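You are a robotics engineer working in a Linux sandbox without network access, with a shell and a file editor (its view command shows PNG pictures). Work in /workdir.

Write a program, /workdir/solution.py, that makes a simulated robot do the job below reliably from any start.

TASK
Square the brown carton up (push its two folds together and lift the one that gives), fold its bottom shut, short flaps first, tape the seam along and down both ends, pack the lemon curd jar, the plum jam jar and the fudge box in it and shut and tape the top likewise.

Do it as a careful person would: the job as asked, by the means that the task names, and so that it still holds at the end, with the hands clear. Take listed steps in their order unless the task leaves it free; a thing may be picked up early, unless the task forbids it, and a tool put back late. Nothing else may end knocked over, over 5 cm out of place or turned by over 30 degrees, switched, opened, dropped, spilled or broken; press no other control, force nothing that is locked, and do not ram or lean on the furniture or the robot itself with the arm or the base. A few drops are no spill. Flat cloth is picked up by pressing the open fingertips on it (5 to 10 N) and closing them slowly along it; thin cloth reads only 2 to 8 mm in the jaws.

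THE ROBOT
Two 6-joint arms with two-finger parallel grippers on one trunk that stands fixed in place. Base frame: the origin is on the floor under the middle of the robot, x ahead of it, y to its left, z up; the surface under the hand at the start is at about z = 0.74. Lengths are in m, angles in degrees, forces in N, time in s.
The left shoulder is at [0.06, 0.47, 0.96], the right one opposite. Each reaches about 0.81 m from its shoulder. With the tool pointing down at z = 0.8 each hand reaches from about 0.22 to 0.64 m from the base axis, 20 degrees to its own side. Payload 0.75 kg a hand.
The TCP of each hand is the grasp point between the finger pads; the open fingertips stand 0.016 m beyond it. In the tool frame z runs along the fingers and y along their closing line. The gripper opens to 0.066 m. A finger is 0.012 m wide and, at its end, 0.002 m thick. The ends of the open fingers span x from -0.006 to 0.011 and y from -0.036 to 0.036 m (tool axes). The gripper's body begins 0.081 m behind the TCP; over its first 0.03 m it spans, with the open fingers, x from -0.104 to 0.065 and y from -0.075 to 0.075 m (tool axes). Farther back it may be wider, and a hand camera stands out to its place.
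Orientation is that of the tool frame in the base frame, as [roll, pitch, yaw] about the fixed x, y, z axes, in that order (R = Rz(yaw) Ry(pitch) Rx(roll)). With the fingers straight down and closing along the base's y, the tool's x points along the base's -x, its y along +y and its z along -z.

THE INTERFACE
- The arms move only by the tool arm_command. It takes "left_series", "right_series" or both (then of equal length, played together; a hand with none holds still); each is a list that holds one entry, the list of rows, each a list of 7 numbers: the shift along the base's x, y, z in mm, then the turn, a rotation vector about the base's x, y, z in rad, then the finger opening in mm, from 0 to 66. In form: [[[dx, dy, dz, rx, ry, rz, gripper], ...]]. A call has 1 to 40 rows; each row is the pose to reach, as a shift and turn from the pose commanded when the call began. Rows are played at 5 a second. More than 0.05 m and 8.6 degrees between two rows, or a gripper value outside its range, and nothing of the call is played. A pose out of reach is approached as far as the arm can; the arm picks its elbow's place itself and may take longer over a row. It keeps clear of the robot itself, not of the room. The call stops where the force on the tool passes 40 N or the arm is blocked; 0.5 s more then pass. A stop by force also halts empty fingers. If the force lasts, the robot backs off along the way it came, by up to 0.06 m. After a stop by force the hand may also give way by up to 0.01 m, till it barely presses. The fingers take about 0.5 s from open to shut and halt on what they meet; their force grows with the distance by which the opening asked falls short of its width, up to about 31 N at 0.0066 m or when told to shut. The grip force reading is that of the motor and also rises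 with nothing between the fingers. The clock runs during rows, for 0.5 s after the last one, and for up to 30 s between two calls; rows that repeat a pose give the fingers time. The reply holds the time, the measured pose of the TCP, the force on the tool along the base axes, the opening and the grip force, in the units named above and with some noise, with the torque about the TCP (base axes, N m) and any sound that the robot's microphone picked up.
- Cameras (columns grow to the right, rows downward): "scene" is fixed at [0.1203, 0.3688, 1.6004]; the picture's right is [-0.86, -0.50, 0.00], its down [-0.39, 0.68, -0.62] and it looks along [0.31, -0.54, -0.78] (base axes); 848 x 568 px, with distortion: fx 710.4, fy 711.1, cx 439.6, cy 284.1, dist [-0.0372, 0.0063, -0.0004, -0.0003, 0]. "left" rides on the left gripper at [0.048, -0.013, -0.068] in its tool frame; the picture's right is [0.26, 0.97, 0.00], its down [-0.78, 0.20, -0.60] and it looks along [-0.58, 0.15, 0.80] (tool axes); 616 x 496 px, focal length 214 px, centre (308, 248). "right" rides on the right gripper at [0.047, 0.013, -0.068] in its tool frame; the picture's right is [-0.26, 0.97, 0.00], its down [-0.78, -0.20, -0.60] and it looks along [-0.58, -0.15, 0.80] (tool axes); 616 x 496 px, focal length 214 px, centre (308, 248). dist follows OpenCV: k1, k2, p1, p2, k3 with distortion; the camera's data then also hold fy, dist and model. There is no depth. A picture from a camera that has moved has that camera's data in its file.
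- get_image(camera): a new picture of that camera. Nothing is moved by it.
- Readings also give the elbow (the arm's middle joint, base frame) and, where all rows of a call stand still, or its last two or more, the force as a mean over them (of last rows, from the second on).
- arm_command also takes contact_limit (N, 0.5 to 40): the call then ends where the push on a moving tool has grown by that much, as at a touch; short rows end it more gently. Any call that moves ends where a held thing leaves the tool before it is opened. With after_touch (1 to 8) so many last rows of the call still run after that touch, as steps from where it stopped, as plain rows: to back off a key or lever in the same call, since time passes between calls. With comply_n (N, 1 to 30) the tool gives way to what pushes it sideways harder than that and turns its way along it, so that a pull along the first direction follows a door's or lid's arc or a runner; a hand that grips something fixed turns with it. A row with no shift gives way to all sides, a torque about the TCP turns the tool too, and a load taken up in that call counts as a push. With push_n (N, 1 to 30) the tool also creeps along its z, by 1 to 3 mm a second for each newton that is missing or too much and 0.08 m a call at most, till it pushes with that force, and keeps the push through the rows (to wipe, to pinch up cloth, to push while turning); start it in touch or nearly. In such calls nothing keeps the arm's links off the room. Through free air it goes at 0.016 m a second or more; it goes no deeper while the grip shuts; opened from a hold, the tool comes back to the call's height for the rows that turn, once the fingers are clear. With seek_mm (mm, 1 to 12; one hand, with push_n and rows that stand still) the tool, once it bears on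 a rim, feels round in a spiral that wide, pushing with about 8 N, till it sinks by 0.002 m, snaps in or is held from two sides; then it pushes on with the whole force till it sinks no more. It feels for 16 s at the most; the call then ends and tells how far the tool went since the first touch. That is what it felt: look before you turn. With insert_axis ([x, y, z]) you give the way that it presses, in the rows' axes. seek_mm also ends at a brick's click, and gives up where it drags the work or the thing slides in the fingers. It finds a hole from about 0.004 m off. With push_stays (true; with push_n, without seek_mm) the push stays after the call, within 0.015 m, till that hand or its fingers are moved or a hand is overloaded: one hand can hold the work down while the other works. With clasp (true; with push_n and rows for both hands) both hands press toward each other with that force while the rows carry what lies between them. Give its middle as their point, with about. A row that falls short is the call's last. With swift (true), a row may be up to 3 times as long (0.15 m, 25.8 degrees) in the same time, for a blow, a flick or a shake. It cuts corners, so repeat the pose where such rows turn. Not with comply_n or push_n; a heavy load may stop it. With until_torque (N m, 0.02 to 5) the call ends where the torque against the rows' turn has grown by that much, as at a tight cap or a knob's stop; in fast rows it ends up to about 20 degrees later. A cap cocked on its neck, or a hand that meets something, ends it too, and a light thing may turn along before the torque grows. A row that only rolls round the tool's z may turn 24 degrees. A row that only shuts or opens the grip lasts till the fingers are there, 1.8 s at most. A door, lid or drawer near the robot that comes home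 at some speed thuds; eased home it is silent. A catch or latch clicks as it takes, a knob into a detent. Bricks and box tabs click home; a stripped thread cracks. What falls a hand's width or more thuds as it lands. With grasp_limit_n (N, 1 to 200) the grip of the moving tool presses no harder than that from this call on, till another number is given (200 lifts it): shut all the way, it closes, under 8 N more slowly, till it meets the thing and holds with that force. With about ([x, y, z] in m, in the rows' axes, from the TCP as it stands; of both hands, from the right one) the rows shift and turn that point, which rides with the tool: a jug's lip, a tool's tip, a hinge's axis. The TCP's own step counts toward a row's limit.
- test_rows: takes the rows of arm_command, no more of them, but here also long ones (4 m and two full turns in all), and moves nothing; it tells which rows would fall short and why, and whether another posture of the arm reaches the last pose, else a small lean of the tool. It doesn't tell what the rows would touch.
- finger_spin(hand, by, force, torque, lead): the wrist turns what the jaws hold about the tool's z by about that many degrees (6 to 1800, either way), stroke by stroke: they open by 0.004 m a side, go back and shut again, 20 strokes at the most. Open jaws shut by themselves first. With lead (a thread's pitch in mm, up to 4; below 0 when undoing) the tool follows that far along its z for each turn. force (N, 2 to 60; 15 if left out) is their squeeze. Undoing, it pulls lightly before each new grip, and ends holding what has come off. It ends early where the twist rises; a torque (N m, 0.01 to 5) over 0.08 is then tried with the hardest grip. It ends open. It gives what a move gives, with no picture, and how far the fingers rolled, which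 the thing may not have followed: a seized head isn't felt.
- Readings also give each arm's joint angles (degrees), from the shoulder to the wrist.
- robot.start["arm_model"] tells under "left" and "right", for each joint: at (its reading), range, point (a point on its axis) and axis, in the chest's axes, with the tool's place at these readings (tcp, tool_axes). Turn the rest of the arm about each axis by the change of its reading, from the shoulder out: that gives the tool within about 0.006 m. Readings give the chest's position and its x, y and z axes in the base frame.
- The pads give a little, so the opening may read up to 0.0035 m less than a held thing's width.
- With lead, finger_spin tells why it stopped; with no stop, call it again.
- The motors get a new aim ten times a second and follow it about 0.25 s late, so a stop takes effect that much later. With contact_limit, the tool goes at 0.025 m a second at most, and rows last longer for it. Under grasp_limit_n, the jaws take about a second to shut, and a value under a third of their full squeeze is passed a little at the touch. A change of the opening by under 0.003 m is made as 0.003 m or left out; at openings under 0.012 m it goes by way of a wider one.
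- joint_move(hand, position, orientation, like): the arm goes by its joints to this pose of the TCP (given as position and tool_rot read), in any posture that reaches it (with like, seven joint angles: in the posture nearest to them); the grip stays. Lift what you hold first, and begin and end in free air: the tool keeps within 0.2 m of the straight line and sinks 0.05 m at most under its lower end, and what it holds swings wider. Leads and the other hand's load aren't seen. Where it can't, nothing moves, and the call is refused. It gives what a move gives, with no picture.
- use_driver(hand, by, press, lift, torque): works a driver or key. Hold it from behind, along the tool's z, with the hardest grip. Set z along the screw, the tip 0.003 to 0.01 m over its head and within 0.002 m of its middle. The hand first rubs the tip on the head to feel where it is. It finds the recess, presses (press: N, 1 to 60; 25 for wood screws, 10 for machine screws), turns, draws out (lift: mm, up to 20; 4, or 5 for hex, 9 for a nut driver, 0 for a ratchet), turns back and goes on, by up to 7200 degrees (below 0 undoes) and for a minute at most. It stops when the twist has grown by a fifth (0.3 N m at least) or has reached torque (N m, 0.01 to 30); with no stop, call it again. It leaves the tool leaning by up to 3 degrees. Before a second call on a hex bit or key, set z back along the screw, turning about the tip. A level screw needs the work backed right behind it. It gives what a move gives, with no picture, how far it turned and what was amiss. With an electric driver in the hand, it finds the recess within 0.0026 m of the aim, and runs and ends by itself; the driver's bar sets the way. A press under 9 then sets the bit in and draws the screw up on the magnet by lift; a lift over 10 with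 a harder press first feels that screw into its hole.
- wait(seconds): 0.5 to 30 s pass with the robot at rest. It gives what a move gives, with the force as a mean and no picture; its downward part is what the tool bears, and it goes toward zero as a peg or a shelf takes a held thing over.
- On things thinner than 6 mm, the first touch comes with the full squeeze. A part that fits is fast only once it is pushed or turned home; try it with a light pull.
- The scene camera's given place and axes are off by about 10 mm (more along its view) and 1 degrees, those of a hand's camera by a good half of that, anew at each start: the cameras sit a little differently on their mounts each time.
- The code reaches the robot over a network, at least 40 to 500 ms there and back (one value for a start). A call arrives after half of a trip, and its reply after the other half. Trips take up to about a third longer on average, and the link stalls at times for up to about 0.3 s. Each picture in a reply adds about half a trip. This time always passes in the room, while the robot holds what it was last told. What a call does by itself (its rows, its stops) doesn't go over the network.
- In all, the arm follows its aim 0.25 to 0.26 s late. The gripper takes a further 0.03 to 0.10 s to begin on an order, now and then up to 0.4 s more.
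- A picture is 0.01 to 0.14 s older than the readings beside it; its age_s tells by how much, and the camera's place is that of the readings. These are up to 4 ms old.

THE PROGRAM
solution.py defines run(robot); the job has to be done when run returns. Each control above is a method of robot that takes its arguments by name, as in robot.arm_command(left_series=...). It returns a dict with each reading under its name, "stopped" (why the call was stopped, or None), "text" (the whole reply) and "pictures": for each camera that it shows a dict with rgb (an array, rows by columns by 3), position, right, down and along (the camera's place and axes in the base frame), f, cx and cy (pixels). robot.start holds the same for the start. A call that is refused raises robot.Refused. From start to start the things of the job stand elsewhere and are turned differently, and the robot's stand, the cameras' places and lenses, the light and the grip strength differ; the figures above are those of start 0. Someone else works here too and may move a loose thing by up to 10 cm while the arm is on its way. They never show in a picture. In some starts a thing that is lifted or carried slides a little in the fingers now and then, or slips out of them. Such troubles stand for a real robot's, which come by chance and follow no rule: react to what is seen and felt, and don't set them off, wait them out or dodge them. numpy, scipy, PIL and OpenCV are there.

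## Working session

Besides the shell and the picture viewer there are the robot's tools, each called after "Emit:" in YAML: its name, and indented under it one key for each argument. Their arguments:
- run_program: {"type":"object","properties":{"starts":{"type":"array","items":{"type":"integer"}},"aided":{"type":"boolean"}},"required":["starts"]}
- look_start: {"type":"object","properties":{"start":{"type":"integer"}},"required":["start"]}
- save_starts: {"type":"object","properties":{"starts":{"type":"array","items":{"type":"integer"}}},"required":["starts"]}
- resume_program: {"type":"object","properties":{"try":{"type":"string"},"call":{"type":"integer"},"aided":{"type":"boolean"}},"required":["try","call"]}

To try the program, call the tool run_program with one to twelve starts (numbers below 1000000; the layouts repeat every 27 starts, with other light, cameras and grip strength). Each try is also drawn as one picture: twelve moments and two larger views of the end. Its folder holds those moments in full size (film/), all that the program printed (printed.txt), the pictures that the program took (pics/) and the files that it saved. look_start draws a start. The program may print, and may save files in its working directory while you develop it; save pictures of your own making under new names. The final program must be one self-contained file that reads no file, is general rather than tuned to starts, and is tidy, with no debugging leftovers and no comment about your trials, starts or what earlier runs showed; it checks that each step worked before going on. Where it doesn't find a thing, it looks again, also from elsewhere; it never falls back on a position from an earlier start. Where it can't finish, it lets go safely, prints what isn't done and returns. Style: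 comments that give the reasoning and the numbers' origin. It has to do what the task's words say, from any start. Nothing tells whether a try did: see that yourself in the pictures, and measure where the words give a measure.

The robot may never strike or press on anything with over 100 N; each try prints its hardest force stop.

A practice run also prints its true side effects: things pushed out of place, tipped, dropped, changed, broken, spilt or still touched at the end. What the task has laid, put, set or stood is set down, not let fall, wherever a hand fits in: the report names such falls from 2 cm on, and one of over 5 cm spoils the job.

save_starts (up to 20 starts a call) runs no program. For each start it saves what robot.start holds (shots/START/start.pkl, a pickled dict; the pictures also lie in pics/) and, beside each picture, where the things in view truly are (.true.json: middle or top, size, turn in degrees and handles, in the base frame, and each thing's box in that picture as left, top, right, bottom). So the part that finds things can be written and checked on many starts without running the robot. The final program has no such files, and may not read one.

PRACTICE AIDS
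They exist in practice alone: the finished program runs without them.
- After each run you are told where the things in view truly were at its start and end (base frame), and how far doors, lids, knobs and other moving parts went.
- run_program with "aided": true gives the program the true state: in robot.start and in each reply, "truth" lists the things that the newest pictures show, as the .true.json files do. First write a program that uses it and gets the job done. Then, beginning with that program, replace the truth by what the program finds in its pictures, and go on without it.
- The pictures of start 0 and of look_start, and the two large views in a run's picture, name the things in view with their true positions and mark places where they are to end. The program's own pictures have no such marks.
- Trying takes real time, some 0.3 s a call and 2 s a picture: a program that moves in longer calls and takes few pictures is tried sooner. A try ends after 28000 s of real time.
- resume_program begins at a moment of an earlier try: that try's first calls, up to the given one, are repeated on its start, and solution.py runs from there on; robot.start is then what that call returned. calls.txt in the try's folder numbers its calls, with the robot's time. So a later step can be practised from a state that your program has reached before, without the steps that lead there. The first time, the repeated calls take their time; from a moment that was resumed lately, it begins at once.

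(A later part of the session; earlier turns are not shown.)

```bash
cd /workdir && sed -n 1,330p src/d_job.py
```

```text
# ---------------------------------------------------------------- the job

CLEAR = 0.99    # fingertips at this height pass over the carton with its flaps up (0.99 bottom up)
# Out of the other arm's way, with the fingers down.
REST = {hand: (np.array([0.30, 0.42 * side, 1.04]), frame(-Z, Y), 66) for hand, side in SIDE.items()}
# Where the carton lies to be squared (the middle of its lower long wall): both arms reach its
# folds, and the right hand has 0.13 m between its fold and the nearest place of the gun.
SQUARING_PLACE, SQUARING_YAW = np.array([0.40, -0.03, 0]), -90
# Where it stands while both hands crease the bottom's short flaps.
CREASING_PLACE = np.array([0.41, -0.08, 0])
# Where it stands for taping and packing. With the seam at this yaw the right arm stays short
# of its full stretch and of its straight wrist all along the strip.
WORK_PLACE, WORK_YAW = np.array([0.39, -0.09, 0]), -25


def hand_outline():
    """Points on the open gripper, in tool axes: fingers, their rail, the camera and its mount."""
    points = []
    for z, x, y in ((0.016, 0.011, 0.036), (-0.015, 0.019, 0.049), (-0.045, 0.027, 0.062),
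                    (-0.065, 0.027, 0.075)):
        points += [(a * x, b * y, z) for a in (-1, 0, 1) for b in (-1, 1)]
    for x, z in ((0.06, -0.065), (-0.06, -0.09), (-0.115, -0.09), (-0.115, -0.13)):
        points += [(x, y, z) for y in (-0.03, 0, 0.03)]
    return np.array(points)


def clearance(pose, others):
    """How far the gripper stays from the table, the leaflet and the other goods."""
    points = pose[0] + hand_outline() @ pose[1].T
    gaps = [points[6:, 2].min() - TABLE]
    for other in others:
        local = np.abs((points - other.centre) @ other.axes) - other.size / 2
        gaps.append(np.linalg.norm(np.maximum(local, 0), axis=1).min())
    return min(gaps)


class Job:
    def __init__(self, robot):
        self.arms = Arms(robot)
        self.eyes = Eyes(self.arms)

    # ------------------------------------------------------------ the goods

    def best_grip(self, hand, good, others, tilts=range(-70, 71, 10)):
        """The grip that has the most room and the least tilt; or None.

        The fingers close level, across the fudge box or the jar, and take it near its top so
        that the hand stays high in the carton. Tilting about the closing line adds reach.
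        """
        best = None
        for yaw in good.closing_yaws():
            for tilt in tilts:
                R = about(heading(yaw), tilt) @ frame(-Z, heading(yaw))
                pose = level(good.centre, good.top - 0.008 - 0.00015 * abs(tilt)), R
                margin = comfort(hand, pose, raised(pose, 0.05), raised(pose, 0.1))
                if margin < 6:
                    continue
                room = clearance(pose, others)
                score = (2000 * min(room, 0.025) + 4 * min(margin, 12) - abs(tilt)
                         - abs(inverse(hand, *pose)[6]) / 20)
                if room > 0.004 and (best is None or score > best[0]):
                    best = score, pose

    def best_put(self, hand, good, pose, place, others):
        """How a good that is held by this grip had best stand at a place; or None. It is turned
        as suits this arm and, after the left hand, the right one that takes it next."""
        choices = []
        for yaw in range(0, 360, 15):
            there = Good(level(place, good.centre[2]), yaw, good.size)
            goal = there.carry(good, pose)
            margin = comfort(hand, goal, raised(goal, 0.05), raised(goal, 0.1))
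            if margin >= 8 and clearance(goal, others) > 0.004:
                wrist = np.abs(inverse(hand, *goal) - inverse(hand, *pose))[4:].sum()
                choices.append((wrist / 30 - min(margin, 15), yaw, there))
        for _, _, there in sorted(choices):
            if hand == "right" or self.best_grip("right", there, others, range(-40, 41, 10)):
                return there
            if good.round:
                break
        return None

    def pick(self, hand, name, pose):
        """Takes a good and lifts it over the others. Returns the pose that the hand took it in."""
        arms, good = self.arms, self.eyes.goods[name]
        grip = pose[0] - good.centre
        arms.swing(**{hand: (*raised(pose, 0.1), 66)})
        seen = self.eyes.good(name, hand)
        if np.linalg.norm(seen.centre - good.centre) > 0.03:
            raise Trouble(f"the {name} is not where it was")
        R = about(Z, seen.turn_from(good)) @ pose[1]
        arms.go(0.1, **{hand: (seen.centre + grip + 0.04 * Z, R)})
        seen = self.eyes.good(name, hand)
        pose = seen.centre + grip, about(Z, seen.turn_from(good)) @ pose[1]
        arms.settle(**{hand: raised(pose, 0.035)})
        arms.shift(0.08, **{hand: -0.035 * Z})
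        arms.settle(1, **{hand: pose})
        arms.grip(hand, 200 if seen.round else FUDGE_GRIP)
        if abs(arms.width(hand) - 1000 * seen.width) > 7:
            raise Trouble(f"the fingers missed the {name}")
        pose = arms.pose(hand)
        arms.shift(0.1, **{hand: 0.1 * Z})
        return pose

    def put(self, hand, pose):
        """Sets down what the hand holds, from above this pose, and lifts the hand clear."""
        arms = self.arms
        arms.go(0.12, **{hand: raised(pose, 0.02)})
        arms.settle(1, **{hand: raised(pose, 0.02)})
        arms.shift(0.04, **{hand: -0.026 * Z})
        arms.release(hand)
        arms.shift(0.12, **{hand: 0.1 * Z})

    def move_good(self, hand, name, pose, there):
        """Carries a good to a free place on the table."""
        self.make_way(hand)
        pose = self.pick(hand, name, pose)
        goal = there.carry(self.eyes.goods[name], pose)
        self.arms.swing(**{hand: raised(goal, 0.1)})
        self.put(hand, goal)
        self.eyes.goods[name] = there
        self.eyes.good(name, hand)

    def draw_nearer(self, name):
        """Draws the fudge box toward the robot under the left fingertips' pads."""
        arms, good = self.arms, self.eyes.goods[name]
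        ahead = unit(level(good.centre - shoulder("left")))
        top = level(good.centre, good.top)
        R = max((slanted(about(Z, yaw) @ ahead, dip, True) for yaw in range(-40, 41, 10) for dip in (45, 55)),
                key=lambda R: comfort("left", (top, R), (top + 0.1 * Z, R), (top - 0.08 * X, R)))
        self.make_way("left")
        arms.swing(left=(*touching("left", top + 0.1 * Z, R, EDGE), 25))
        good = self.eyes.good(name, "left")
        top = level(good.centre, good.top)
        arms.go(0.1, left=touching("left", top + 0.02 * Z, R, EDGE))
        arms.go(0.05, left=[touching("left", top - way * X, R, EDGE, -5 * Z) for way in (0, 0.08)])
        arms.shift(left=0.12 * Z)
        good.move_to(good.centre - 0.08 * X, good.axes)
        self.eyes.good(name, "left")

    def others(self, name):
        return [good for key, good in self.eyes.goods.items() if key != name]

    def handover_places(self, name):
        """Free places beside the carton, the nearest to the right arm first. The table reaches
        0.04 m past x = 0.33 and y = 0.085, and as far left as any good has stood."""
        places = [np.array([x, y, 0]) for x in np.arange(0.33, 0.5, 0.02)
                  for y in np.arange(max(0.085, self.leftmost - 0.01), -0.08, -0.02)]
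        free = [place for place in places if self.eyes.carton.distance(place) > 0.055
                and all(np.linalg.norm(level(other.centre) - place) > 0.1 for other in self.others(name))]
        return sorted(free, key=lambda place: np.linalg.norm(place - shoulder("right")))

    def plan_move(self, name, store):
        """The hand, the grip and the place for a good's next move toward the store; or None."""
        good, others = self.eyes.goods[name], self.others(name)
        for hand, places in (("right", [store]), ("left", self.handover_places(name))):
            pose = self.best_grip(hand, good, others)
            for place in places if pose else ():
                there = self.best_put(hand, good, pose, place, others)
                if there:
                    return hand, name, pose, there
        return None

    def clear_goods(self):
        """Stands the goods beyond the gun, where the right hand can take them from above."""
        goods = self.eyes.goods
        self.leftmost = max(good.centre[1] for good in goods.values())
        beyond = self.eyes.gun.centre[1] - 0.2
        stores = [np.array([x, beyond - y, 0]) for x, y in ((0.36, 0.11), (0.47, 0), (0.36, 0))]
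        for _ in range(10):
            waiting = sorted((name for name in goods if goods[name].centre[1] > beyond + 0.1),
                             key=lambda name: np.linalg.norm(goods[name].centre - shoulder("right")))
            if not waiting:
                return
            plan = next(filter(None, (self.plan_move(name, stores[3 - len(waiting)]) for name in waiting)), None)
            if plan:
                self.move_good(*plan)
            elif "fudge box" in waiting:
                self.draw_nearer("fudge box")
            else:
                break
        raise Trouble("no hand can take the " + " or the ".join(waiting))

    def make_way(self, hand):
        """Takes the other hand to its own side."""
        other = "left" if hand == "right" else "right"
        if self.arms.aim(other)[0][1] * SIDE[other] < 0.35:
            self.arms.swing(**{other: REST[other]})

    # ------------------------------------------------------------ squaring

    def slide_flat(self):
        """Slides the flat carton under the right fingertips' pads, which grip it better than
        the table does, to where it is squared."""
        arms, eyes = self.arms, self.eyes
        for _ in range(4):
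            flat = eyes.carton
            turn = wrap(SQUARING_YAW - flat.yaw)
            if np.linalg.norm(level(flat.centre) - SQUARING_PLACE) < 0.025 and abs(turn) < 8:
                return
            self.make_way("right")
            # The middle of the whole flat blank lies half a short wall right of its lower wall's.
            start = level(flat.centre + WIDTH / 2 * flat.u, TABLE + 0.011)
            goal = level(SQUARING_PLACE + WIDTH / 2 * heading(SQUARING_YAW), start[2])
            R = max((slanted(heading(yaw), 90 - GRIPPING, True) for yaw in range(0, 360, 15)), key=lambda R: comfort(
                "right", (start, R), (start + 0.14 * Z, R), (goal + 0.14 * Z, about(Z, turn) @ R)))
            arms.swing(right=(*touching("right", start + 0.12 * Z, R, PAD), 66))
            arms.go(0.12, right=touching("right", start + 0.015 * Z, R, PAD))
            arms.go(0.05, right=touching("right", start, R, PAD, -7 * Z))
            # It leaves the gun's side before it turns much.
            drag = 3 * unit(goal - start)
            arms.go(0.08, 20, right=[touching("right", start + f * (goal - start), about(Z, f * f * turn) @ R,
                                              PAD, f * drag - 7 * Z) for f in (0.25, 0.5, 0.75, 1)])
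            p, R = arms.pose("right")
            arms.go(0.1, right=[(p, R), (p + 0.14 * Z, R)])
            flat.move_to(goal - WIDTH / 2 * heading(SQUARING_YAW), SQUARING_YAW)
            eyes.flat("right")
        raise Trouble("the flat carton does not come to where it can be squared")

    def square_up(self, height=0.0075):
        """Pushes the two folds together, lifts the right one and takes it well past square,
        since card springs back to about two thirds of the angle that it was folded to.

        The push opens the blank only if it acts within a millimetre or two of both folds' inner
        corners, 0.0035 and 0.009 m above the table. No arm here is that exact, so both hands
        first feel for the table. The left fingertips stay on it as a stop; the right ones push
        at `height` above it.
        """
        arms, eyes = self.arms, self.eyes

        def poses(left, right, left_force=0 * Z, right_force=0 * Z):
            u = eyes.carton.u
            return {"left": (*touching("left", left, frame(u * sind(38) - Z * cosd(38), -Z), TIP, left_force), 0),
                    "right": (*touching("right", right, frame(-u * sind(38) - Z * cosd(38), Z), TIP, right_force), 0)}

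        def beside_folds():
            flat = eyes.carton
            middle = level(flat.centre, TABLE + 0.0012)
            return flat.u, middle - (LENGTH / 2 + 0.014) * flat.u, middle + (LENGTH / 2 + WIDTH + 0.014) * flat.u

        u, left, right = beside_folds()
        arms.swing(**poses(left + 0.1 * Z, right + 0.1 * Z))
        eyes.flat("left", "right")
        u, left, right = beside_folds()
        arms.go(0.12, **poses(left + 0.02 * Z, right + 0.02 * Z))
        arms.go(0.04, **poses(left, right, -5 * Z, -5 * Z))
        for hand, pose in poses(left, right).items():
            shift, turn = arms.error[hand]
            arms.error[hand] = shift + (pose[0][2] - arms.pose(hand)[0][2]) * Z, turn

        # The right hand slides the blank against the left fingertips, keeping its height.
        right, lead = level(right, TABLE + height), 0.006
        for way, push in ((0, 0), (0.012, 0), (0.025, 2)):
            for _ in range(5):
                arms.go(0.04, right=raised(poses(left, right - way * u, right_force=-push * u)["right"], lead))
                miss = right[2] - arms.point("right", TIP)[2]
                if abs(miss) < 0.001:
                    break
                lead += miss
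        left, right = arms.point("left", TIP), arms.point("right", TIP)
        hinge = level(right - WIDTH * u, TABLE + CARD)

        def arc(angle):
            return hinge + WIDTH * (u * cosd(angle) + Z * sind(angle))

        def pushing(*steps):
            arms.go(0.05, **together([poses(left, arc(angle) if angle else right + lead * Z, push * u - 3 * Z,
                                            push * unit(left - arc(angle))) for angle, push in steps]))
            return np.linalg.norm(arms.point("left", TIP) - arms.point("right", TIP))

        # The blank gives at about 10 N; below that it only tips up whole. Opened by 30 degrees,
        # its folds are 0.012 m nearer each other.
        span = pushing((0, 13))
        if not any(pushing((10, push), (20, push), (30, push - 4)) < span - 0.006 for push in (15, 22)):
            raise Trouble("the flat carton does not open")
        # The push that holds the fold on the fingertip falls as the carton opens.
        pushing((45, 6), (60, 5), (75, 4), (86, 3))
        # From here on the right hand presses down, and the left one gets out of the wall's way.
        arms.go(0.05, **poses(left, arc(86), 2 * u, -4 * Z - 3 * u))
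        arms.go(0.12, left=[poses(left + away, right)["left"] for away in
                            (0.01 * Z - 0.02 * u, 0.1 * Z - 0.04 * u, 0.22 * Z - 0.15 * u)])
        way = [poses(left, arc(a), right_force=4 * unit(hinge - arc(a)) - 2 * u) for a in (95, 105)]
        arms.go(0.07, right=together(way)["right"])
        # The walls stop at 135 degrees, and the fingertip then stays behind its arc.
        for angle in (115, 125, 131, 137, 143, 149):
            arms.go(0.07, right=poses(left, arc(angle), right_force=-7 * Z - 1.5 * u)["right"])
            if angle > 125 and arms.pose("right")[0][2] > poses(left, arc(angle))["right"][0][2] + 0.008:
                break
        arms.go(0.07, right=[poses(left, arc(a) + h * Z)["right"] for a, h in
                             ((130, 0.01), (120, 0.01), (105, 0.01), (90, 0.01), (80, 0.03), (70, 0.1))])

    # ------------------------------------------------------------ turning it over

    @staticmethod
    def clasp(point, axis, camera, half, force=0.0):
        """Both hands on opposite walls, `half` either side of a point; `axis` points left.

        The shut left fingers are the pivot and the open right ones turn the carton: three
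        points, which all bear. `camera` is the side of the right hand that its camera is on.
        """
        z = axis * cosd(GRIPPING) + camera * sind(GRIPPING)
        return {"left": (*touching("left", point + half * axis, slanted(-axis, GRIPPING, False), PAD,
                                   -force * axis), 0),
                "right": (*touching("right", point - half * axis, frame(z, np.cross(z, camera)), PAD,
                                    force * axis), 56)}

    def quarter_turn(self, state, half, take, put, turn):
        """Clasps the carton, turns it about the line between the hands and sets it down.

        `take` is a function of the seen carton that gives the point to clasp, the clasp's axis
        and the right camera's side; `put` holds the point and the axis at the end.
        """
        arms, squeeze = self.arms, 8
        point, axis, camera = take(self.eyes.carton)
        if arms.aim("left")[0][2] > 0.93:
            arms.swing(**self.clasp(level(point, 1.0), axis, camera, half + 0.07))
        arms.go(0.15, **self.clasp(point + 0.03 * Z, axis, camera, half + 0.07))
        point, axis, camera = take(self.eyes.box(state, "left", "right"))
        arms.go(0.08, **together([self.clasp(point, axis, camera, half + gap) for gap in (0.03, 0)]))
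        arms.go(0.05, **self.clasp(point, axis, camera, half, squeeze))
        half = (arms.point("left", PAD) - arms.point("right", PAD)) @ axis / 2
        arms.go(0.06, **self.clasp(point + 0.035 * Z, axis, camera, half, squeeze))
        self.eyes.check_lifted(state)

        def turned(f, height, half=half, force=squeeze):
            """The edge that the carton turns over stays at this height above the table."""
            z = TABLE + height + (point[2] - TABLE) * cosd(90 * f) + (put[0][2] - TABLE) * sind(90 * f)
            spin = about(Z, f * wrap(yaw_of(put[1]) - yaw_of(axis)))
            return self.clasp(level(point + f * (put[0] - point), z), spin @ axis,
                              spin @ about(axis, f * turn) @ camera, half, force)
```

```bash
cd /workdir && sed -n 330,725p src/d_job.py
```

```text
                              spin @ about(axis, f * turn) @ camera, half, force)
        arms.go(0.1, **together([turned(f, 0.035) for f in np.linspace(0, 1, 13)]))
        arms.go(0.04, **turned(1, -0.008))
        arms.go(0.06, **together([turned(1, 0, half, 0), turned(1, 0.01, half + 0.05, 0)]))

    def stand_bottom_up(self):
        """A quarter turn by the end walls brings the flaps that face the robot to the top. The
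        right fingertips start one above the other, so that the open carton cannot shear. They
        take it 0.02 m above its middle and 0.025 m toward those flaps, so that the gripper's
        rail clears the table before, and the camera's mount after."""
        def take(box):
            return level(box.centre, TABLE + (WIDTH + CARD) / 2 + 0.02) - 0.025 * box.n, -box.u, -box.n
        put = level(CREASING_PLACE + 0.02 * X, BOTTOM_UP - WALL / 2 + 0.025), Y
        self.quarter_turn("lying", LENGTH / 2 + CARD, take, put, 90)
        self.arms.rise(CLEAR)
        self.eyes.carton.move_to(CREASING_PLACE, -90)

    def stand_upright(self):
        """Two quarter turns by the long walls. The hands take them 0.025 m below the upper edge
        that they have when the carton stands, so that the gripper stays clear of the table. The
        second time they take them nearer the robot, for the left arm's reach, and with the right
        wrist 20 degrees back, so that it ends short of its limit."""
        u, n, inset = heading(WORK_YAW), heading(WORK_YAW + 90), WALL / 2 - 0.025
        half, on_end = WIDTH / 2 + CARD, TABLE + (LENGTH + CARD) / 2

        def first(box):
            return level(box.centre, BOTTOM_UP - 0.025), box.n, Z

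        def second(box):
            return level(box.centre + inset * box.u, on_end + 0.025), box.n, about(box.n, 20) @ -box.u
        self.quarter_turn("taped", half, first, (level(WORK_PLACE - 2 * inset * u, on_end), n), -90)
        self.eyes.carton.move_to(WORK_PLACE - inset * u, WORK_YAW)
        self.quarter_turn("on end", half, second, (level(WORK_PLACE - 0.025 * u, UPRIGHT - 0.025), n), -90)
        self.arms.rise(CLEAR)
        self.eyes.carton.move_to(WORK_PLACE, WORK_YAW)

    # ------------------------------------------------------------ the flaps

    def creasing(self, hand, top, inward, s, height, opening=66, push=0.0, press=0.0):
        """The inner fingertip at s from a short flap's hinge, the other one behind it. The tool
        leans along the hinge as far as the arm needs to reach."""
        box = self.eyes.carton
        R = frame(-Z + 0.18 * inward + (0.15 if top == BOTTOM_UP else 0.55) * box.n, -box.u)
        point = level(box.centre, top - CARD + height) + (s - LENGTH / 2) * inward
        tip = TIP + Y * np.sign(R[:, 1] @ inward) * opening / 2000
        return (*touching(hand, point, R, tip, push * inward - press * Z), opening)

    @staticmethod
    def fold_arc(moment, angles=(0, 20, 45, 70, 90), radii=(0.056,) * 5):
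        """Places (s, height) and forces (push, press) of a fingertip that folds a flap."""
        return [(r * sind(a), r * cosd(a) + 0.002, (moment / r * min(1, a / 20) + 1) * cosd(a),
                 (moment / r + 2) * sind(a)) for a, r in zip(angles, radii)]

    def crease(self, top, ends, holding=None):
        """Folds short flaps down and pinches them against their walls, so that they stay shut
        by themselves: a long flap jams on one that has sprung back by more than 9 degrees.

        `ends` gives each creasing hand's way into the carton. `holding(s, height, push, press)`
        is the left hand's pose where it folds the other flap just level and keeps it there.
        """
        arms = self.arms

        def poses(s, height, push=0.0, press=0.0, opening=66):
            return {hand: self.creasing(hand, top, inward, s, height, opening, push, press)
                    for hand, inward in ends.items()}

        way = [(-0.025, 0.055, 0, 0)] + self.fold_arc(SHORT_MOMENT, radii=(0.055,) * 3 + (0.052, 0.045))
        arms.go(0.07, **together([dict(poses(*step), **({"left": holding(*step)} if holding else {}))
                                  for step in way]))
        arms.go(0.06, **poses(0.042, -0.028, press=6, opening=60))
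        for s, opening in ((0.03, 40), (0.02, 26), (0.014, 19), (0.01, 14)):
            arms.go(0.03, hold=1, **poses(s, -0.028, press=6, opening=opening))
        arms.go(0.08, **poses(0.04, -0.022, press=4, opening=60))
        arms.go(0.15, **together([poses(0.04, 0.04), poses(-0.03, 0.11)]))

    def crease_bottom(self):
        arms = self.arms

        def ends():
            return {hand: side * self.eyes.carton.u for hand, side in SIDE.items()}
        arms.swing(**{h: self.creasing(h, BOTTOM_UP, inward, -0.04, 0.11) for h, inward in ends().items()})
        self.eyes.box("bottom up", "left", "right")
        self.crease(BOTTOM_UP, ends())
        self.eyes.box("creased", "left", "right")

    def turn_to_work_place(self):
        """The right hand takes the near long flap and turns the carton by it."""
        arms = self.arms

        def way():
            box = self.eyes.carton
            turn = wrap(WORK_YAW + 3 - box.yaw, 180)    # the soft wrist leaves it 3 degrees short
            return [(level(box.centre + f * (WORK_PLACE - box.centre), BOTTOM_UP + 0.023)
                     - about(Z, f * turn) @ box.n * (WIDTH + CARD) / 2, about(Z, f * turn) @ frame(-Z, -box.n))
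                    for f in np.linspace(0, 1, 10)]
        arms.swing(left=(np.array([0.38, 0.15, 1.05]), slanted(-Y, 40, True)),
                   right=(*raised(way()[0], 0.085), 50))
        self.eyes.box("creased", "right")
        arms.go(0.1, right=way()[0])
        arms.grip("right")
        arms.go(0.1, 30, right=way())
        arms.release("right", 30)
        arms.shift(right=0.09 * Z)
        self.eyes.carton.move_to(WORK_PLACE, WORK_YAW)

    def across(self, top, s, height, dip, push=0.0, press=0.0):
        """The left fingertips, side by side, at s from the left long flap's hinge. They stay on
        the near half of the carton, since the tape starts at the far end."""
        box = self.eyes.carton
        point = level(box.centre, top + height) + ((WIDTH + CARD) / 2 - s) * box.n - 0.04 * box.u
        return (*touching("left", point, slanted(-box.n, dip, True), EDGE, -push * box.n - press * Z), 50)

    def straddling(self, top, along, s, height, push=0.0, press=0.0):
        """The right hand's upper fingertip at s from the right long flap's hinge. When that flap
        is shut, the lower one lies on the wall and backs the carton against the left hand."""
        box = self.eyes.carton
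        point = level(box.centre, top + height) + (s - (WIDTH + CARD) / 2) * box.n + along * box.u
        R = frame(box.n * cosd(50) - Z * sind(50), box.n)
        return (*touching("right", point, R, TIP + 0.033 * Y, push * box.n - press * Z), 66)

    def shut_long_flaps(self, top, along, lead_in, steady, let_go):
        """Folds the right long flap while the left hand steadies the carton. That hand then lets
        go, folds the left one and slides on over the seam, to keep both down.

        The steadying hand always pushes back as hard as the folding one pushes: where the
        carton gives way, the fingertip comes down too near the hinge to fold the flap.
        """
        arms = self.arms
        way = lead_in + self.fold_arc(LONG_MOMENT, radii=(0.058, 0.059, 0.061, 0.055, 0.05))
        arms.go(0.06, right=[self.straddling(top, along, *step) for step in way],
                left=[steady(step[2]) for step in way])
        let_go()
        arms.swing(left=self.across(top, lead_in[0][0] - 0.02, 0.1, 35))
        way = lead_in + self.fold_arc(LONG_MOMENT, radii=(0.058, 0.059, 0.061, 0.061, 0.058))
        arms.go(0.06, left=[self.across(top, s, height, 35, push, press) for s, height, push, press in way],
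                right=[self.straddling(top, along, 0.05, 0.002, step[2], 7) for step in way])
        arms.go(0.08, left=[self.across(top, 0.06, 0.008, 28, press=3), self.across(top, 0.097, 0.008, 24, press=3),
                            self.across(top, 0.097, 0.002, 24, press=15)])
        arms.go(right=[self.straddling(top, along, 0.02, 0.03), self.straddling(top, along, -0.06, 0.11)])

    def shut_bottom(self):
        """The empty carton would tip under the right hand's push, so the left one first holds it
        by its own flap."""
        arms = self.arms

        def clamp(height):
            box = self.eyes.carton
            point = level(box.centre, BOTTOM_UP + 0.025 + height) + (WIDTH + CARD) / 2 * box.n
            return point - (0.04 + 0.4 * height) * box.u, frame(-Z + 0.6 * box.u, -box.n)

        def let_go():
            arms.release("left", 30)
            arms.go(left=[clamp(0.08), (clamp(0.09)[0] + 0.05 * self.eyes.carton.n, clamp(0)[1])])

        arms.swing(left=(*clamp(0.085), 50), right=self.straddling(BOTTOM_UP, -0.04, -0.06, 0.11))
        self.eyes.box("creased", "left", "right")
        arms.go(0.1, left=clamp(0))
        arms.grip("left")
        self.shut_long_flaps(BOTTOM_UP, -0.04, [(-0.03, 0.06, 0, 0)],
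                             lambda push: loaded("left", *clamp(0), -push * self.eyes.carton.n), let_go)

    def spread_long_flaps(self):
        """Folds both long top flaps outward at once; they rest 55 degrees out, which lets the
        gripper's camera and mount come down far enough to set the goods on the floor."""
        arms = self.arms

        def poses(s, height, push=0.0, press=0.0):
            box, out = self.eyes.carton, {}
            for hand, side in SIDE.items():
                R = frame(-Z + (0.45 * box.u - 0.55 * box.n if hand == "left" else 0.3 * box.n), box.n)
                point = level(box.centre, UPRIGHT + height) + (WIDTH / 2 + s) * side * box.n - 0.02 * box.u
                out[hand] = (*touching(hand, point, R, TIP - 0.033 * side * Y, push * side * box.n - press * Z), 66)
            return out
        arms.swing(**poses(-0.02, 0.14))
        self.eyes.box("upright", "left", "right")
        way = [(-0.02, 0.11), (-0.02, 0.055)] + self.fold_arc(LONG_MOMENT, (0, 20, 45, 70, 90, 105), (0.055,) * 6)
        way += [(0.055, 0.01), (0.04, 0.05), (0.03, 0.15)]
        arms.go(0.08, **together([poses(*step) for step in way]))
        self.eyes.box("spread", "left", "right")

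    def shut_top(self):
        """The goods leave room to crease only the far short flap; the left hand keeps the near one
        down, one fingertip by its hinge, until the right long flap lies over both."""
        arms = self.arms

        def holding(s, height, push=0.0, press=0.0):
            box = self.eyes.carton
            point = level(box.centre, UPRIGHT - CARD + height) + (1.2 * s - LENGTH / 2) * box.u + 0.035 * box.n
            return (*touching("left", point, slanted(-box.n, 70, True), EDGE - 0.024 * Y,
                              push * box.u - 1.5 * press * Z), 44)

        def let_go():
            arms.go(left=[holding(0.045, 0.04), holding(0.045, 0.14)])

        arms.swing(left=holding(-0.035, 0.14), right=self.creasing("right", UPRIGHT, -self.eyes.carton.u, -0.04, 0.14))
        self.eyes.box("spread", "left", "right")
        self.crease(UPRIGHT, {"right": -self.eyes.carton.u}, holding)
        arms.swing(right=self.straddling(UPRIGHT, 0.02, -0.1, 0.12))
        self.eyes.box("half shut", "right")
        held = arms.aim("left")
        self.shut_long_flaps(UPRIGHT, 0.02, [(-0.095, 0.025, 0, 0), (-0.045, 0.042, 2, 0)],
                             lambda push: held, let_go)

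    # ------------------------------------------------------------ packing

    def pack(self, name):
        """Puts a good in its place in the carton, with the fingers closing along its length.

        The fudge box goes across the near end, tipped so that the gripper's rail stays inside
        the flaps. The jars stand side by side next to it, short of the far flap's sweep.
        """
        arms, eyes = self.arms, self.eyes
        good = eyes.goods[name]
        pose = self.best_grip("right", good, self.others(name), [0])
        if not pose:
            raise Trouble(f"the right hand cannot take the {name} from above")
        self.make_way("right")
        depth = self.pick("right", name, pose)[0][2] - TABLE
        along, aside, tip = PACKING[name]

        def goal():
            box = eyes.carton
            R = about(box.n, tip) @ frame(-Z, -box.u)
            height = depth * cosd(tip) + good.width / 2 * sind(tip)
            return level(box.centre, TABLE + 2 * CARD + height) + along * box.u + aside * box.n, R
        arms.rise(CLEAR, ["right"])
        arms.swing(right=(level(goal()[0], CLEAR), goal()[1]))
        eyes.box("spread", "right")
        arms.go(0.1, right=raised(goal(), 0.11))
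        arms.settle(right=raised(goal(), 0.11))
        arms.shift(0.08, right=-0.09 * Z)
        arms.shift(0.04, right=-0.024 * Z)
        arms.release("right", 1000 * good.width + 8)
        arms.go(0.1, right=[raised(goal(), 0.1), (level(goal()[0], CLEAR), frame(-Z, -eyes.carton.u), 66)])
        eyes.check_packed(name)

    # ------------------------------------------------------------ the tape gun

    @staticmethod
    def gun_pose(gun, lean, skew):
        axes = about(Z, gun.yaw + skew)
        return gun.centre + gun.axes @ GUN_GRIP, axes @ frame(X * sind(lean) - Z * cosd(lean), -Y)

    def gun_way(self):
        """How far the tool leans toward the roller, and is turned off the handle's line.

        Lifted, the gun's weight turns it in the pads until it hangs 47 degrees from the fingers.
        So they lean as near to that as the wrist and the camera's mount (40 degrees) allow.
        """
        def score(way):
            pose = self.gun_pose(self.eyes.gun, *way)
            return min(comfort("right", pose, raised(pose, 0.04)), 12) + way[0] / 10 - abs(way[1]) / 3
        return max(((lean, skew) for lean in range(10, 41, 5) for skew in (0, -5, 5, -10, 10)), key=score)

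    def over_gun(self, pose, height):
        """A pose above the gun, with the wrist on the same side of straight as for the grip."""
        def tipped(angle):
            return pose[0] + height * Z, about(self.eyes.gun.n, angle) @ pose[1]
        return tipped(max(range(0, 31, 5), key=lambda a: min(comfort("right", tipped(a)), 12) - a / 100))

    def fetch_gun(self):
        """Takes the gun by the front of its handle."""
        arms, eyes = self.arms, self.eyes
        arms.swing(right=(*self.over_gun(self.gun_pose(eyes.gun, *self.gun_way()), 0.15), 56))
        eyes.gun_on_table()
        way = self.gun_way()
        arms.swing(right=raised(self.gun_pose(eyes.gun, *way), 0.04))
        eyes.gun_on_table()
        pose = self.gun_pose(eyes.gun, *way)
        arms.settle(right=raised(pose, 0.035))
        arms.shift(0.08, right=-0.035 * Z)
        arms.settle(1, right=pose)
        arms.grip("right")
        if not 17 < arms.width("right") < 28:
            raise Trouble("the fingers missed the gun's handle")
        arms.go(0.1, right=raised(pose, 0.04))
        arms.swing(right=self.over_gun(pose, 0.28))
        eyes.gun_in_hand()

    def return_gun(self):
        """Lays the gun down as it was taken: the roller first, then the handle."""
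        arms, eyes = self.arms, self.eyes
        pose = self.gun_pose(eyes.gun, *self.gun_way())
        arms.swing(right=swung("right", arms.aim("right"), yaw_of(pose[0] - shoulder("right"))))
        arms.swing(right=self.over_gun(pose, 0.28))
        arms.swing(right=raised(pose, 0.04))
        arms.shift(0.04, right=-0.046 * Z)
        arms.release("right", 50)
        arms.shift(0.1, right=0.046 * Z)
        arms.swing(right=self.over_gun(pose, 0.15))
        eyes.gun_on_table()

    def rolling(self, top, along, height, lean, push=0.0, press=0.0, aside=0.0):
        """The pose that has the roller's axis at a place in the seam's plane and the handle
        leaning toward the robot, with the gun's weight and a force at the roller made up for."""
        box, (offset, turn) = self.eyes.carton, self.eyes.gun_grip
        roller = level(box.centre, top + height) + along * box.u + aside * box.n
        ahead = box.u * sind(lean) - Z * cosd(lean)
        axes = np.column_stack([ahead, np.cross(-box.n, ahead), -box.n])
        centre = roller - axes @ ROLLER
        R = axes @ turn.T
        p, force = centre - R @ offset, push * box.u - press * Z
        moment = np.cross(roller - p, force) + np.cross(centre - p, GUN_WEIGHT * Z)
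        R = from_vector(box.n * (moment @ box.n) / PAD_STIFFNESS) @ R
        return loaded("right", p, R, force + GUN_WEIGHT * Z, moment)

    def roller(self, top):
        """Where the roller's axis is: along the seam, aside of it and above it."""
        box, (offset, turn), (p, R) = self.eyes.carton, self.eyes.gun_grip, self.arms.pose("right")
        return box.axes.T @ (p + R @ (offset + turn @ ROLLER) - level(box.centre, top))

    def tape(self, top, state):
        """One strip: up the far wall, along the seam and down the near wall."""
        arms, eyes = self.arms, self.eyes
        wall, radius = LENGTH / 2 + CARD / 2 + 0.0125, 0.0125

        def roll(*step, **more):
            arms.go(0.04, right=self.rolling(top, *step, **more))

        def steer(along, height, lean):
            """Brings the free roller to a place by the readings; returns the command's lead."""
            lead = np.zeros(3)
            for _ in range(4):
                roll(along + lead[0], height + lead[2], lean, aside=lead[1])
                miss = (along, 0, height) - self.roller(top)
                if np.abs(miss).max() < 0.004:
                    break
                lead += 0.8 * miss
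            return lead

        arms.go(left=self.across(top, 0.097, 0, 24, press=15))
        # The gun is turned to its work out on the right, where it meets nothing.
        beside = self.rolling(top, 0.15, 0.03, 10, aside=-0.1)
        arms.swing(right=swung("right", beside, -10))
        arms.swing(right=beside)
        arms.go(0.1, right=self.rolling(top, 0.15, -0.03, 10))
        eyes.gun_and_box(state)
        steer(wall + 0.012, -0.052, 10)
        # The tape's end takes only under about 5 N; after that a light push keeps it laying.
        for height, push, lift in ((-0.052, 3.5, 0), (-0.04, 3.5, 2), (-0.02, 1.5, 2), (0, 1.5, 2)):
            roll(wall, height, 10, -push, -lift)
        # Tape is not laid across a gap, so the roller lands just behind each edge.
        roll(wall, 0.018, 12, -1.5)
        lead = steer(LENGTH / 2 - 0.004, radius + 0.005, 15)
        roll(LENGTH / 2 - 0.004 + lead[0], radius, 15, 0, 4)
        roll(0.04, radius, 25, -2.5, 4)
        roll(0.04, radius, 25, 0, 3)
        # The tape now holds the flaps, so the left hand can get off the seam.
        arms.go(0.08, left=[self.across(top, 0.095, 0.02, 24), self.across(top, 0.02, 0.02, 24),
                            self.across(top, 0.02, 0, 24, press=14)])
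        roll(-0.02, radius, 38, -2.5, 4)
        roll(-0.05, radius, 48, -2.5, 4)
        sag = self.roller(top)[2] - radius
        # At 58 degrees the gun's side plate clears the edge with the roller 0.06 m down the wall.
        roll(-0.105, radius, 58, -2.5, 4)
        lead = steer(-wall - 0.01, sag - 0.01, 58)
        for height, press in ((-0.01, 0), (-0.025, 2), (-0.04, 2), (-0.055, 2)):
            roll(-wall + lead[0], height + sag + lead[2], 58, 4, press)
        # Tipping the gun toward the wall brings the blade onto the tape.
        for lean in (46, 40, 35, 30):
            roll(-wall + lead[0], sag + lead[2] - 0.055, lean, 1)
            if "snap" in arms.sounds[-1:]:
                break
        arms.go(0.08, right=[self.rolling(top, -0.16, -0.02, 45), self.rolling(top, -0.19, 0.08, 45),
                             self.rolling(top, -0.05, 0.12, 30, aside=-0.2)])
        arms.go(left=[self.across(top, 0.02, 0.04, 24), self.across(top, -0.05, 0.13, 30)])

    # ------------------------------------------------------------ the whole

    def work(self):
        arms, eyes = self.arms, self.eyes
        eyes.survey()
        self.clear_goods()
        self.slide_flat()
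        self.square_up()
        eyes.box("lying", "left", "right")
        self.stand_bottom_up()
        self.crease_bottom()
        self.turn_to_work_place()
        self.shut_bottom()
        self.fetch_gun()
        self.tape(BOTTOM_UP + 0.002, "taped")
        self.return_gun()
        self.stand_upright()
        self.spread_long_flaps()
        for name in PACKING:
            self.pack(name)
        self.shut_top()
        self.fetch_gun()
        self.tape(UPRIGHT + 0.002, "shut")
        self.return_gun()
        arms.swing(**REST)


def run(robot):
    Job(robot).work()
```

```bash
cd /workdir && cat dev/truth_eyes.py dev/trace.py dev/harness.py dev/tt.py dev/calls.py dev/lk.py dev/g1.py
```

```text
# ---- practice stand-in: seeing by truth, while collecting pictures
from scipy.optimize import least_squares
import pickle
np.set_printoptions(precision=3, suppress=True, linewidth=200)
def _T(L,name):
    for t in L:
        if t['name']==name: return t
def true_box(L):
    t=_T(L,'brown carton inside'); W={n:_T(L,'brown carton'+n) for n in ('',' back wall',' left wall',' right wall')}
    P={k:np.array(w['centre']) for k,w in W.items() if w}
    if ' left wall' in P and ' right wall' in P: d=P[' right wall']-P[' left wall']; c=(P[' right wall']+P[' left wall'])/2; yaw=yaw_of(d)
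    elif '' in P and ' back wall' in P: c=(P['']+P[' back wall'])/2; yaw=W['']['yaw']
    elif t: c=np.array(t['top']); yaw=t['yaw']
    else: return None
    return c,yaw
def true_flat(L):
    t=_T(L,'brown carton')
    if t: return np.array(t['centre']),t['yaw']
    t=_T(L,'brown carton inside'); return level(np.array(t['top'])+0.042*heading(t['yaw']+90),0.742),t['yaw']
def true_gun(L,guess):
    t=_T(L,'red tape gun')
    if t is None: return None
    c=np.array(t['centre']); hd=np.array(t['handles'][0])
    def res(v):
        G=from_vector(v)@guess
        return np.r_[(c+G@[-0.093,-0.0174,0]-hd)*2000,np.degrees(np.arccos(G[2,2]))-t['tilt'],np.hypot(G[0,0],G[1,0])*wrap(yaw_of(G[:,0])-t['yaw']),v*0.5]
    return c,from_vector(least_squares(res,np.zeros(3)).x)@guess
def true_state(L):
    o=''
    for t in L:
        n=t['name']
        if n=='brown carton': o+=f"C{t['centre']} y{t['yaw']:.0f} t{t['tilt']} "
        elif 'now' in t and abs(t['now'])>1 and ('flap' in n or 'left wall' in n): o+=''.join(w[0] for w in n.split()[2:])+f"={t['now']:.0f} "
    return o
class TruthEyes:
    def __init__(s,arms):
        s.arms=arms; s.goods={}; s.L=[]; s.old=list(arms.robot.start['truth']); s.f=open('looks.pkl','wb')
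        R=about(Y,-47)@np.diag([1,-1,-1.]); s.gun_grip=(R@-GUN_GRIP,R)
    def shoot(s,tag,*cams):
        s.L=[]; pics={}
        for c in cams+('scene',):
            r=s.arms.robot.get_image(camera=c); pics[c]=_pack(r)['pictures'][c]
            s.L=[t for t in s.L if not _T(r['truth'],t['name'])]+r['truth']
        pickle.dump(dict(tag=tag,n=REC.n,pics=pics,truth=s.L,reading={k:v for k,v in s.arms.reading.items() if k not in('pictures','truth')}),s.f); s.f.flush()
        s.old=[t for t in s.old if not _T(s.L,t['name'])]+s.L
        print(f"[{REC.n}] t={s.arms.reading['time']} look {tag}",true_state(s.L) if tag[0] in('flat','box','lifted') else '')
    def survey(s):
        s.arms.swing(left=(np.array([0.35,0.12,1.13]),frame(-Z+0.15*X,Y),66),right=(np.array([0.35,-0.38,1.13]),frame(-Z+0.15*X,Y),66))
        s.shoot(('survey',),'left','right')
        for n in PACKING:
            t=_T(s.old,n); s.goods[n]=Good(t['centre'],t['yaw'],t['size'])
        t=_T(s.old,'red tape gun'); s.gun=Thing(t['centre'],t['yaw'])
        s.carton=Carton(*true_flat(s.L))
    def good(s,name,hand):
        s.shoot(('good',name),hand); t=_T(s.L,name)
        if not t: print('      (no truth)'); return s.goods[name]
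        g=Good(t['centre'],s.goods[name].yaw+Good(t['centre'],t['yaw'],t['size']).turn_from(s.goods[name]),t['size'])
        print('     ',name,t['centre'],t['yaw'],t['tilt']); s.goods[name]=g; return g
    def flat(s,*hands):
        s.shoot(('flat',),*hands); s.carton.move_to(*true_flat(s.L)); return s.carton
    def box(s,state,*hands):
        s.shoot(('box',state),*hands); c,yaw=true_box(s.L)
        if state=='on end':
            a,b=[_T(s.L,'brown carton'+n) for n in ('',' back wall')]
            if not (a and b): print('   (no truth)'); return s.carton
            c=(np.array(a['centre'])+b['centre'])/2; yaw=yaw_of(np.array(a['centre'])-b['centre'])+90
        s.carton.move_to(c,s.carton.yaw+wrap(yaw-s.carton.yaw,180)); return s.carton
    def check_lifted(s,state): s.shoot(('lifted',state))
    def check_packed(s,name):
        s.shoot(('packed',name),'right'); c,yaw=true_box(s.L); s.carton.move_to(c,s.carton.yaw+wrap(yaw-s.carton.yaw,180))
        for n in PACKING:
            t=_T(s.L,n)
            if t: print('     ',n,np.round(s.carton.axes.T@(t['centre']-level(c,0.74))*1000),round(wrap(t['yaw']-yaw,180)),t['tilt'])
    def gun_on_table(s):
        s.shoot(('gun',),'right'); t=_T(s.L,'red tape gun')
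        if t: s.gun.move_to(t['centre'],t['yaw']); print('     gun',t['centre'],t['yaw'],t['tilt'])
        else: print('      (no truth)')
    def cal(s):
        if not _T(s.L,'red tape gun'): print('      (no truth)'); return s.gun_grip
        p,R=s.arms.pose('right'); c,G=true_gun(s.L,R@s.gun_grip[1]); s.gun_grip=(R.T@(c-p),R.T@G)
        print('     grip',s.gun_grip[0],np.degrees(to_vector(s.gun_grip[1]@np.diag([1,-1,-1.]))))
        return s.gun_grip
    def gun_in_hand(s): s.shoot(('held',),'right'); return s.cal()
    def gun_and_box(s,state):
        s.shoot(('both',state),'left','right'); c,yaw=true_box(s.L); s.carton.move_to(c,s.carton.yaw+wrap(yaw-s.carton.yaw,180)); s.cal()
Eyes=TruthEyes
# ---- practice tracing
import inspect
TRACE=set()
_play=Arms.play; _init=Job.__init__
def _ini(s,robot):
    global JOB; JOB=s; _init(s,robot)
Job.__init__=_ini
def _traced(s,rows,**kw):
    st=[f for f in inspect.stack(0) if f.frame.f_locals.get('self').__class__.__name__=='Job']
    names=[f.function for f in st]; k=len(s.sounds)
    try: _play(s,rows,**kw)
    except Trouble as e:
        print(f'[{REC.n}] TROUBLE in',names[:3],st[0].lineno if st else '',e); raise
    finally:
        r=s.reading; L=r.get('truth',[])
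        if 'tape' in names and 'tape' in TRACE and L:
            top=[f for f in st if f.function=='tape'][0].frame.f_locals['top']; p,R=s.pose('right')
            g=true_gun(L,R@JOB.eyes.gun_grip[1]); b=true_box(L); o=f"[{REC.n}] {names[0]}{st[0].frame.f_locals.get('step','')} est {np.round(JOB.roller(top)*1000)}"
            if g and b:
                A=about(Z,JOB.eyes.carton.yaw+wrap(b[1]-JOB.eyes.carton.yaw,180))
                o+=f" true {np.round(A.T@(g[0]+g[1]@ROLLER-level(b[0],top))*1000)} lean {np.degrees(np.arctan2(g[1][:,0]@A[:,0],-g[1][2,0])):.0f} box {np.round(A.T@(b[0]-JOB.eyes.carton.centre)*1000)[:2]}"
            print(o,f"M {JOB.eyes.carton.n@r['right_moment']:.2f} LF {r['left_wrist_force'][2]:.0f} q6 {r['right_joint angles'][5]:.0f}",*s.sounds[k:])
        elif TRACE&set(names):
            o=f"[{REC.n}] {names[0]}:{st[0].lineno} "
            for h in rows: o+=f"{h[0]} {np.round(s.pose(h)[0]*1000).astype(int)} e{np.round((s.read(h)[0]-s.command[h][0])*1000).astype(int)} F{np.round(r[h+'_wrist_force']).astype(int)} w{s.width(h):.0f} "
            print(o,true_state(L),*s.sounds[k:])
        elif s.sounds[k:]: print(f'[{REC.n}] heard',names[:2],*s.sounds[k:])
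Arms.play=_traced

# ---------------- practice harness (not part of the final program) ----------------
import pickle as _pk, builtins as _bi, traceback as _tb, os as _os
_out=open('out.txt','w',buffering=1)
def print(*a,**k): _bi.print(*a,file=_out,**k)
def _pack(r):
    r=dict(r)
    if 'pictures' in r: r['pictures']={c:dict(p,rgb=cv2.imencode('.png',p['rgb'],[cv2.IMWRITE_PNG_COMPRESSION,1])[1]) for c,p in r['pictures'].items()}
    return r
def _unpack(r):
    r=dict(r)
    if 'pictures' in r: r['pictures']={c:dict(p,rgb=cv2.imdecode(p['rgb'],1)) for c,p in r['pictures'].items()}
    return r
def _load(d):
    L=[]
    with open(d+'/rec.pkl','rb') as f:
        while True:
            try: L.append(_pk.load(f))
            except EOFError: return L
def _same(a,b):
    if isinstance(a,dict): return a.keys()==b.keys() and all(_same(a[k],b[k]) for k in a)
    if isinstance(a,(str,bool)) or a is None: return a==b
    return np.shape(a)==np.shape(b) and np.allclose(a,b,atol=0.05)
class _Rec:
    def __init__(s,robot,resume):
        s.r=robot; s.Refused=robot.Refused; s.f=open('rec.pkl','wb'); s.n=0; s.old=[]
        s.start=robot.start
        if resume:
            s.old=_load('/workdir/runs/'+resume[0])[:resume[1]+1]; s.start=_unpack(s.old[0][2])
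        _pk.dump(('start',{},_pack(s.start)),s.f)
    def __getattr__(s,name):
        def call(**kw):
            s.n+=1
            if s.n<len(s.old):
                nm,k,r=s.old[s.n]
                if nm!=name: raise RuntimeError(f'replay differs at call {s.n}: {nm} / {name}')
                if not _same(k,kw): print(f'!! replay args differ at call {s.n}')
                _pk.dump((nm,k,r),s.f); s.f.flush()
                if s.n==len(s.old)-1: print('======== live from here')
                return _unpack(r)
            try: r=getattr(s.r,name)(**kw)
            except s.Refused as e:
                s.n-=1; print('REFUSED',name,e); raise
            _pk.dump((name,kw,_pack(r)),s.f); s.f.flush()
            return r
        return call
_run=run
def run(robot):
    global REC
    REC=_Rec(robot,RESUME)
    try: _run(REC)
    except SystemExit: pass
    except Exception: print(_tb.format_exc()); _bi.print(_tb.format_exc().splitlines()[-1])
exec(open('/workdir/dev/base.py').read())
L=recs(sys.argv[1]); a,b=int(sys.argv[2]),int(sys.argv[3]); key=sys.argv[4] if len(sys.argv)>4 else 'carton'
for i,(n,k,r) in enumerate(L):
    if a<=i<=b:
        print(i,n,k.get('camera',''),[(h,r.get(h+'_position'),r.get(h+'_tool_rot')) for h in SIDE] if n!='get_image' else '')
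        for t in r.get('truth',[]):
            if key in t['name'] and 'flap' not in t['name']: print('    ',t['name'],t.get('centre',t.get('top')),t.get('yaw'),t.get('tilt'),t.get('now'))
exec(open('/workdir/dev/base.py').read())
L=recs(sys.argv[1]); a,b=int(sys.argv[2]),int(sys.argv[3])
for i,(n,k,r) in enumerate(L):
    if a<=i<=b and n!='get_image':
        o=f"{i} t{r['time']} "
        for h in SIDE:
            if h+'_series' in k or n!='arm_command': o+=f"{h[0]} {np.round(np.array(r[h+'_position'])*1000)} w{1000*r[h+'_gripper_width']:.1f} f{r[h+'_finger_force']} F{np.round(r[h+'_wrist_force'])} q{np.round(r[h+'_joint angles']).astype(int)} "
        print(o,r.get('stopped') or '',*[l for l in r['text'].splitlines() if l.startswith('heard')])
# lk.py RUN out cols scale n1[:cam] ... : montage of looks by call number
exec(open('/workdir/dev/base.py').read())
sys.path.insert(0,'/workdir/dev'); from mont import mont
L=recs(sys.argv[1]); ims=[];lab=[]
for a in sys.argv[5:]:
    for i in (range(int(a.split('-')[0]),int(a.split('-')[1])+1) if '-' in a else [int(a)]):
        n,k,r=L[i]
        for c,p in r.get('pictures',{}).items():
            ims.append(cv2.imdecode(p['rgb'],1)[:,:,::-1].copy()); lab.append(f'{i} {c}')
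mont(ims,sys.argv[2],int(sys.argv[3]),float(sys.argv[4]),labels=lab)
def clasp(c,n,m,half,tilt,gap=0,F=0):
    """n: toward the left hand; m: tool +x lies along it; tilt>0: tool z leans toward m"""
    out={}
    for h in SIDE:
        d=-n*SIDE[h]; t=np.radians(tilt)
        z=d*np.cos(t)+m*np.sin(t); x=m*np.cos(t)-d*np.sin(t); R=np.column_stack([x,np.cross(z,x),z])
        edge=0.0025-0.0085*np.clip(tilt/8,-1,1)
        out[h]=loaded(h,c-d*(half+gap)-R@[edge,0,0.016],R,F*d)
    return out
def ways(W): return {h:[w[h] for w in W] for h in W[0]}
def flip2(b):
    c,u,n=box(b,0.88); half=0.0785; F=6
    b.go(right=(b.cmd['right'][0]+0.12*Z,None))
    P=clasp(c+0.12*Z,n,Z,half,0,0.05); b.grip=dict(left=66,right=66)
    Q={h:ik(h,*P[h],False) for h in P}; print(Q); jgo(b,**Q); brief(b,'over')
    b.go(**clasp(c,n,Z,half,0,0.025),v=0.1); brief(b,'beside')
    b.go(**clasp(c,n,Z,half,0),v=0.05); brief(b,'touch')
    b.go(**clasp(c,n,Z,half,0,F=F),v=0.05); brief(b,'squeeze'); b.pic('scene')
    b.go(**clasp(c+0.04*Z,n,Z,half,0,F=F),v=0.05); b.pic('scene'); b.take(b.r.wait(seconds=0.5)); brief(b,'lift')
    if T(b.last,'brown carton')['centre'][2]<0.87: raise RuntimeError('no lift')
    a=np.radians(PSI2); u1=np.array([np.cos(a),np.sin(a),0]); n1=np.cross(Z,u1); c1=SPOT2+0.96*Z
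    b.go(**clasp(c1,n1,Z,half,0,F=F),v=0.08); brief(b,'level'); b.pic('scene')
    W=[clasp(c1,n1,rot(n1,-a)@Z,half,0,F=F) for a in range(6,181,6)]
    print([np.round(ik(h,*w[h],False)) for w in W[::14] for h in SIDE])
    b.go(**ways(W)); brief(b,'turned'); b.pic('scene')
    c1[2]=0.7745
    b.go(**ways([clasp(c1+z*Z,n1,-Z,half,t,F=F) for z,t in ((0.14,8),(0.1,16),(0.06,24),(0.015,32))]),v=0.08); brief(b,'low'); b.pic('scene')
    b.go(**clasp(c1-0.008*Z,n1,-Z,half,32,F=F),v=0.04); brief(b,'down')
    b.go(**clasp(c1,n1,-Z,half,32,0.025),v=0.05); brief(b,'release')
    b.go(**clasp(c1+0.17*Z,n1,-Z,half,32,0.07),v=0.1); b.pic('scene'); b.take(b.r.wait(seconds=0.5)); brief(b,'up')
PSI2=-20; SPOT2=np.array([0.39,-0.06,0])
def spread(b):
    c,u,n=box(b,0.836)
    def pt(s,hh,F=0,Fz=0):
        o={}
        for h in SIDE:
            d=n*SIDE[h]; H=c+0.075*d
            R=frame(-Z-(0.6 if h=='left' else 0.3)*d,n)
            o[h]=loaded(h,H+s*d+hh*Z-R@[0.0025,-0.033*SIDE[h],0.016],R,F*d-Fz*Z)+(66,)
        return o
    P=pt(-0.02,0.11); Q={h:ik(h,*P[h][:2],False) for h in P}; print(Q); jgo(b,**Q); brief(b,'over')
    b.go(**pt(-0.02,0.055),v=0.08); brief(b,'in'); b.pic('scene')
    L=[]
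    for a,r in ((0,0.055),(15,0.055),(30,0.055),(50,0.055),(70,0.055),(90,0.055),(105,0.055)):
        a=np.radians(a); M=0.2*min(1,a/0.3)
        L.append(pt(r*np.sin(a),r*np.cos(a)+0.002,M/r*np.cos(a),(M/r+1)*np.sin(a)))
    b.go(**ways(L[:4]),v=0.06); b.pic('scene'); b.take(b.r.wait(seconds=0.5)); brief(b,'half')
    b.go(**ways(L[4:]),v=0.06); b.pic('scene'); b.take(b.r.wait(seconds=0.5)); brief(b,'fold')
    b.go(**ways([pt(0.055,0.01),pt(0.04,0.05),pt(0.03,0.12)]),v=0.08); b.pic('scene'); b.take(b.r.wait(seconds=2)); brief(b,'off')
def run(robot):
    b=Bot(robot); square(b); flip1(b); shorts(b); turn(b); longs(b); fetch(b); tape(b,0.9145); ends(b,0.9145); putback(b); flip2(b); spread(b)
```

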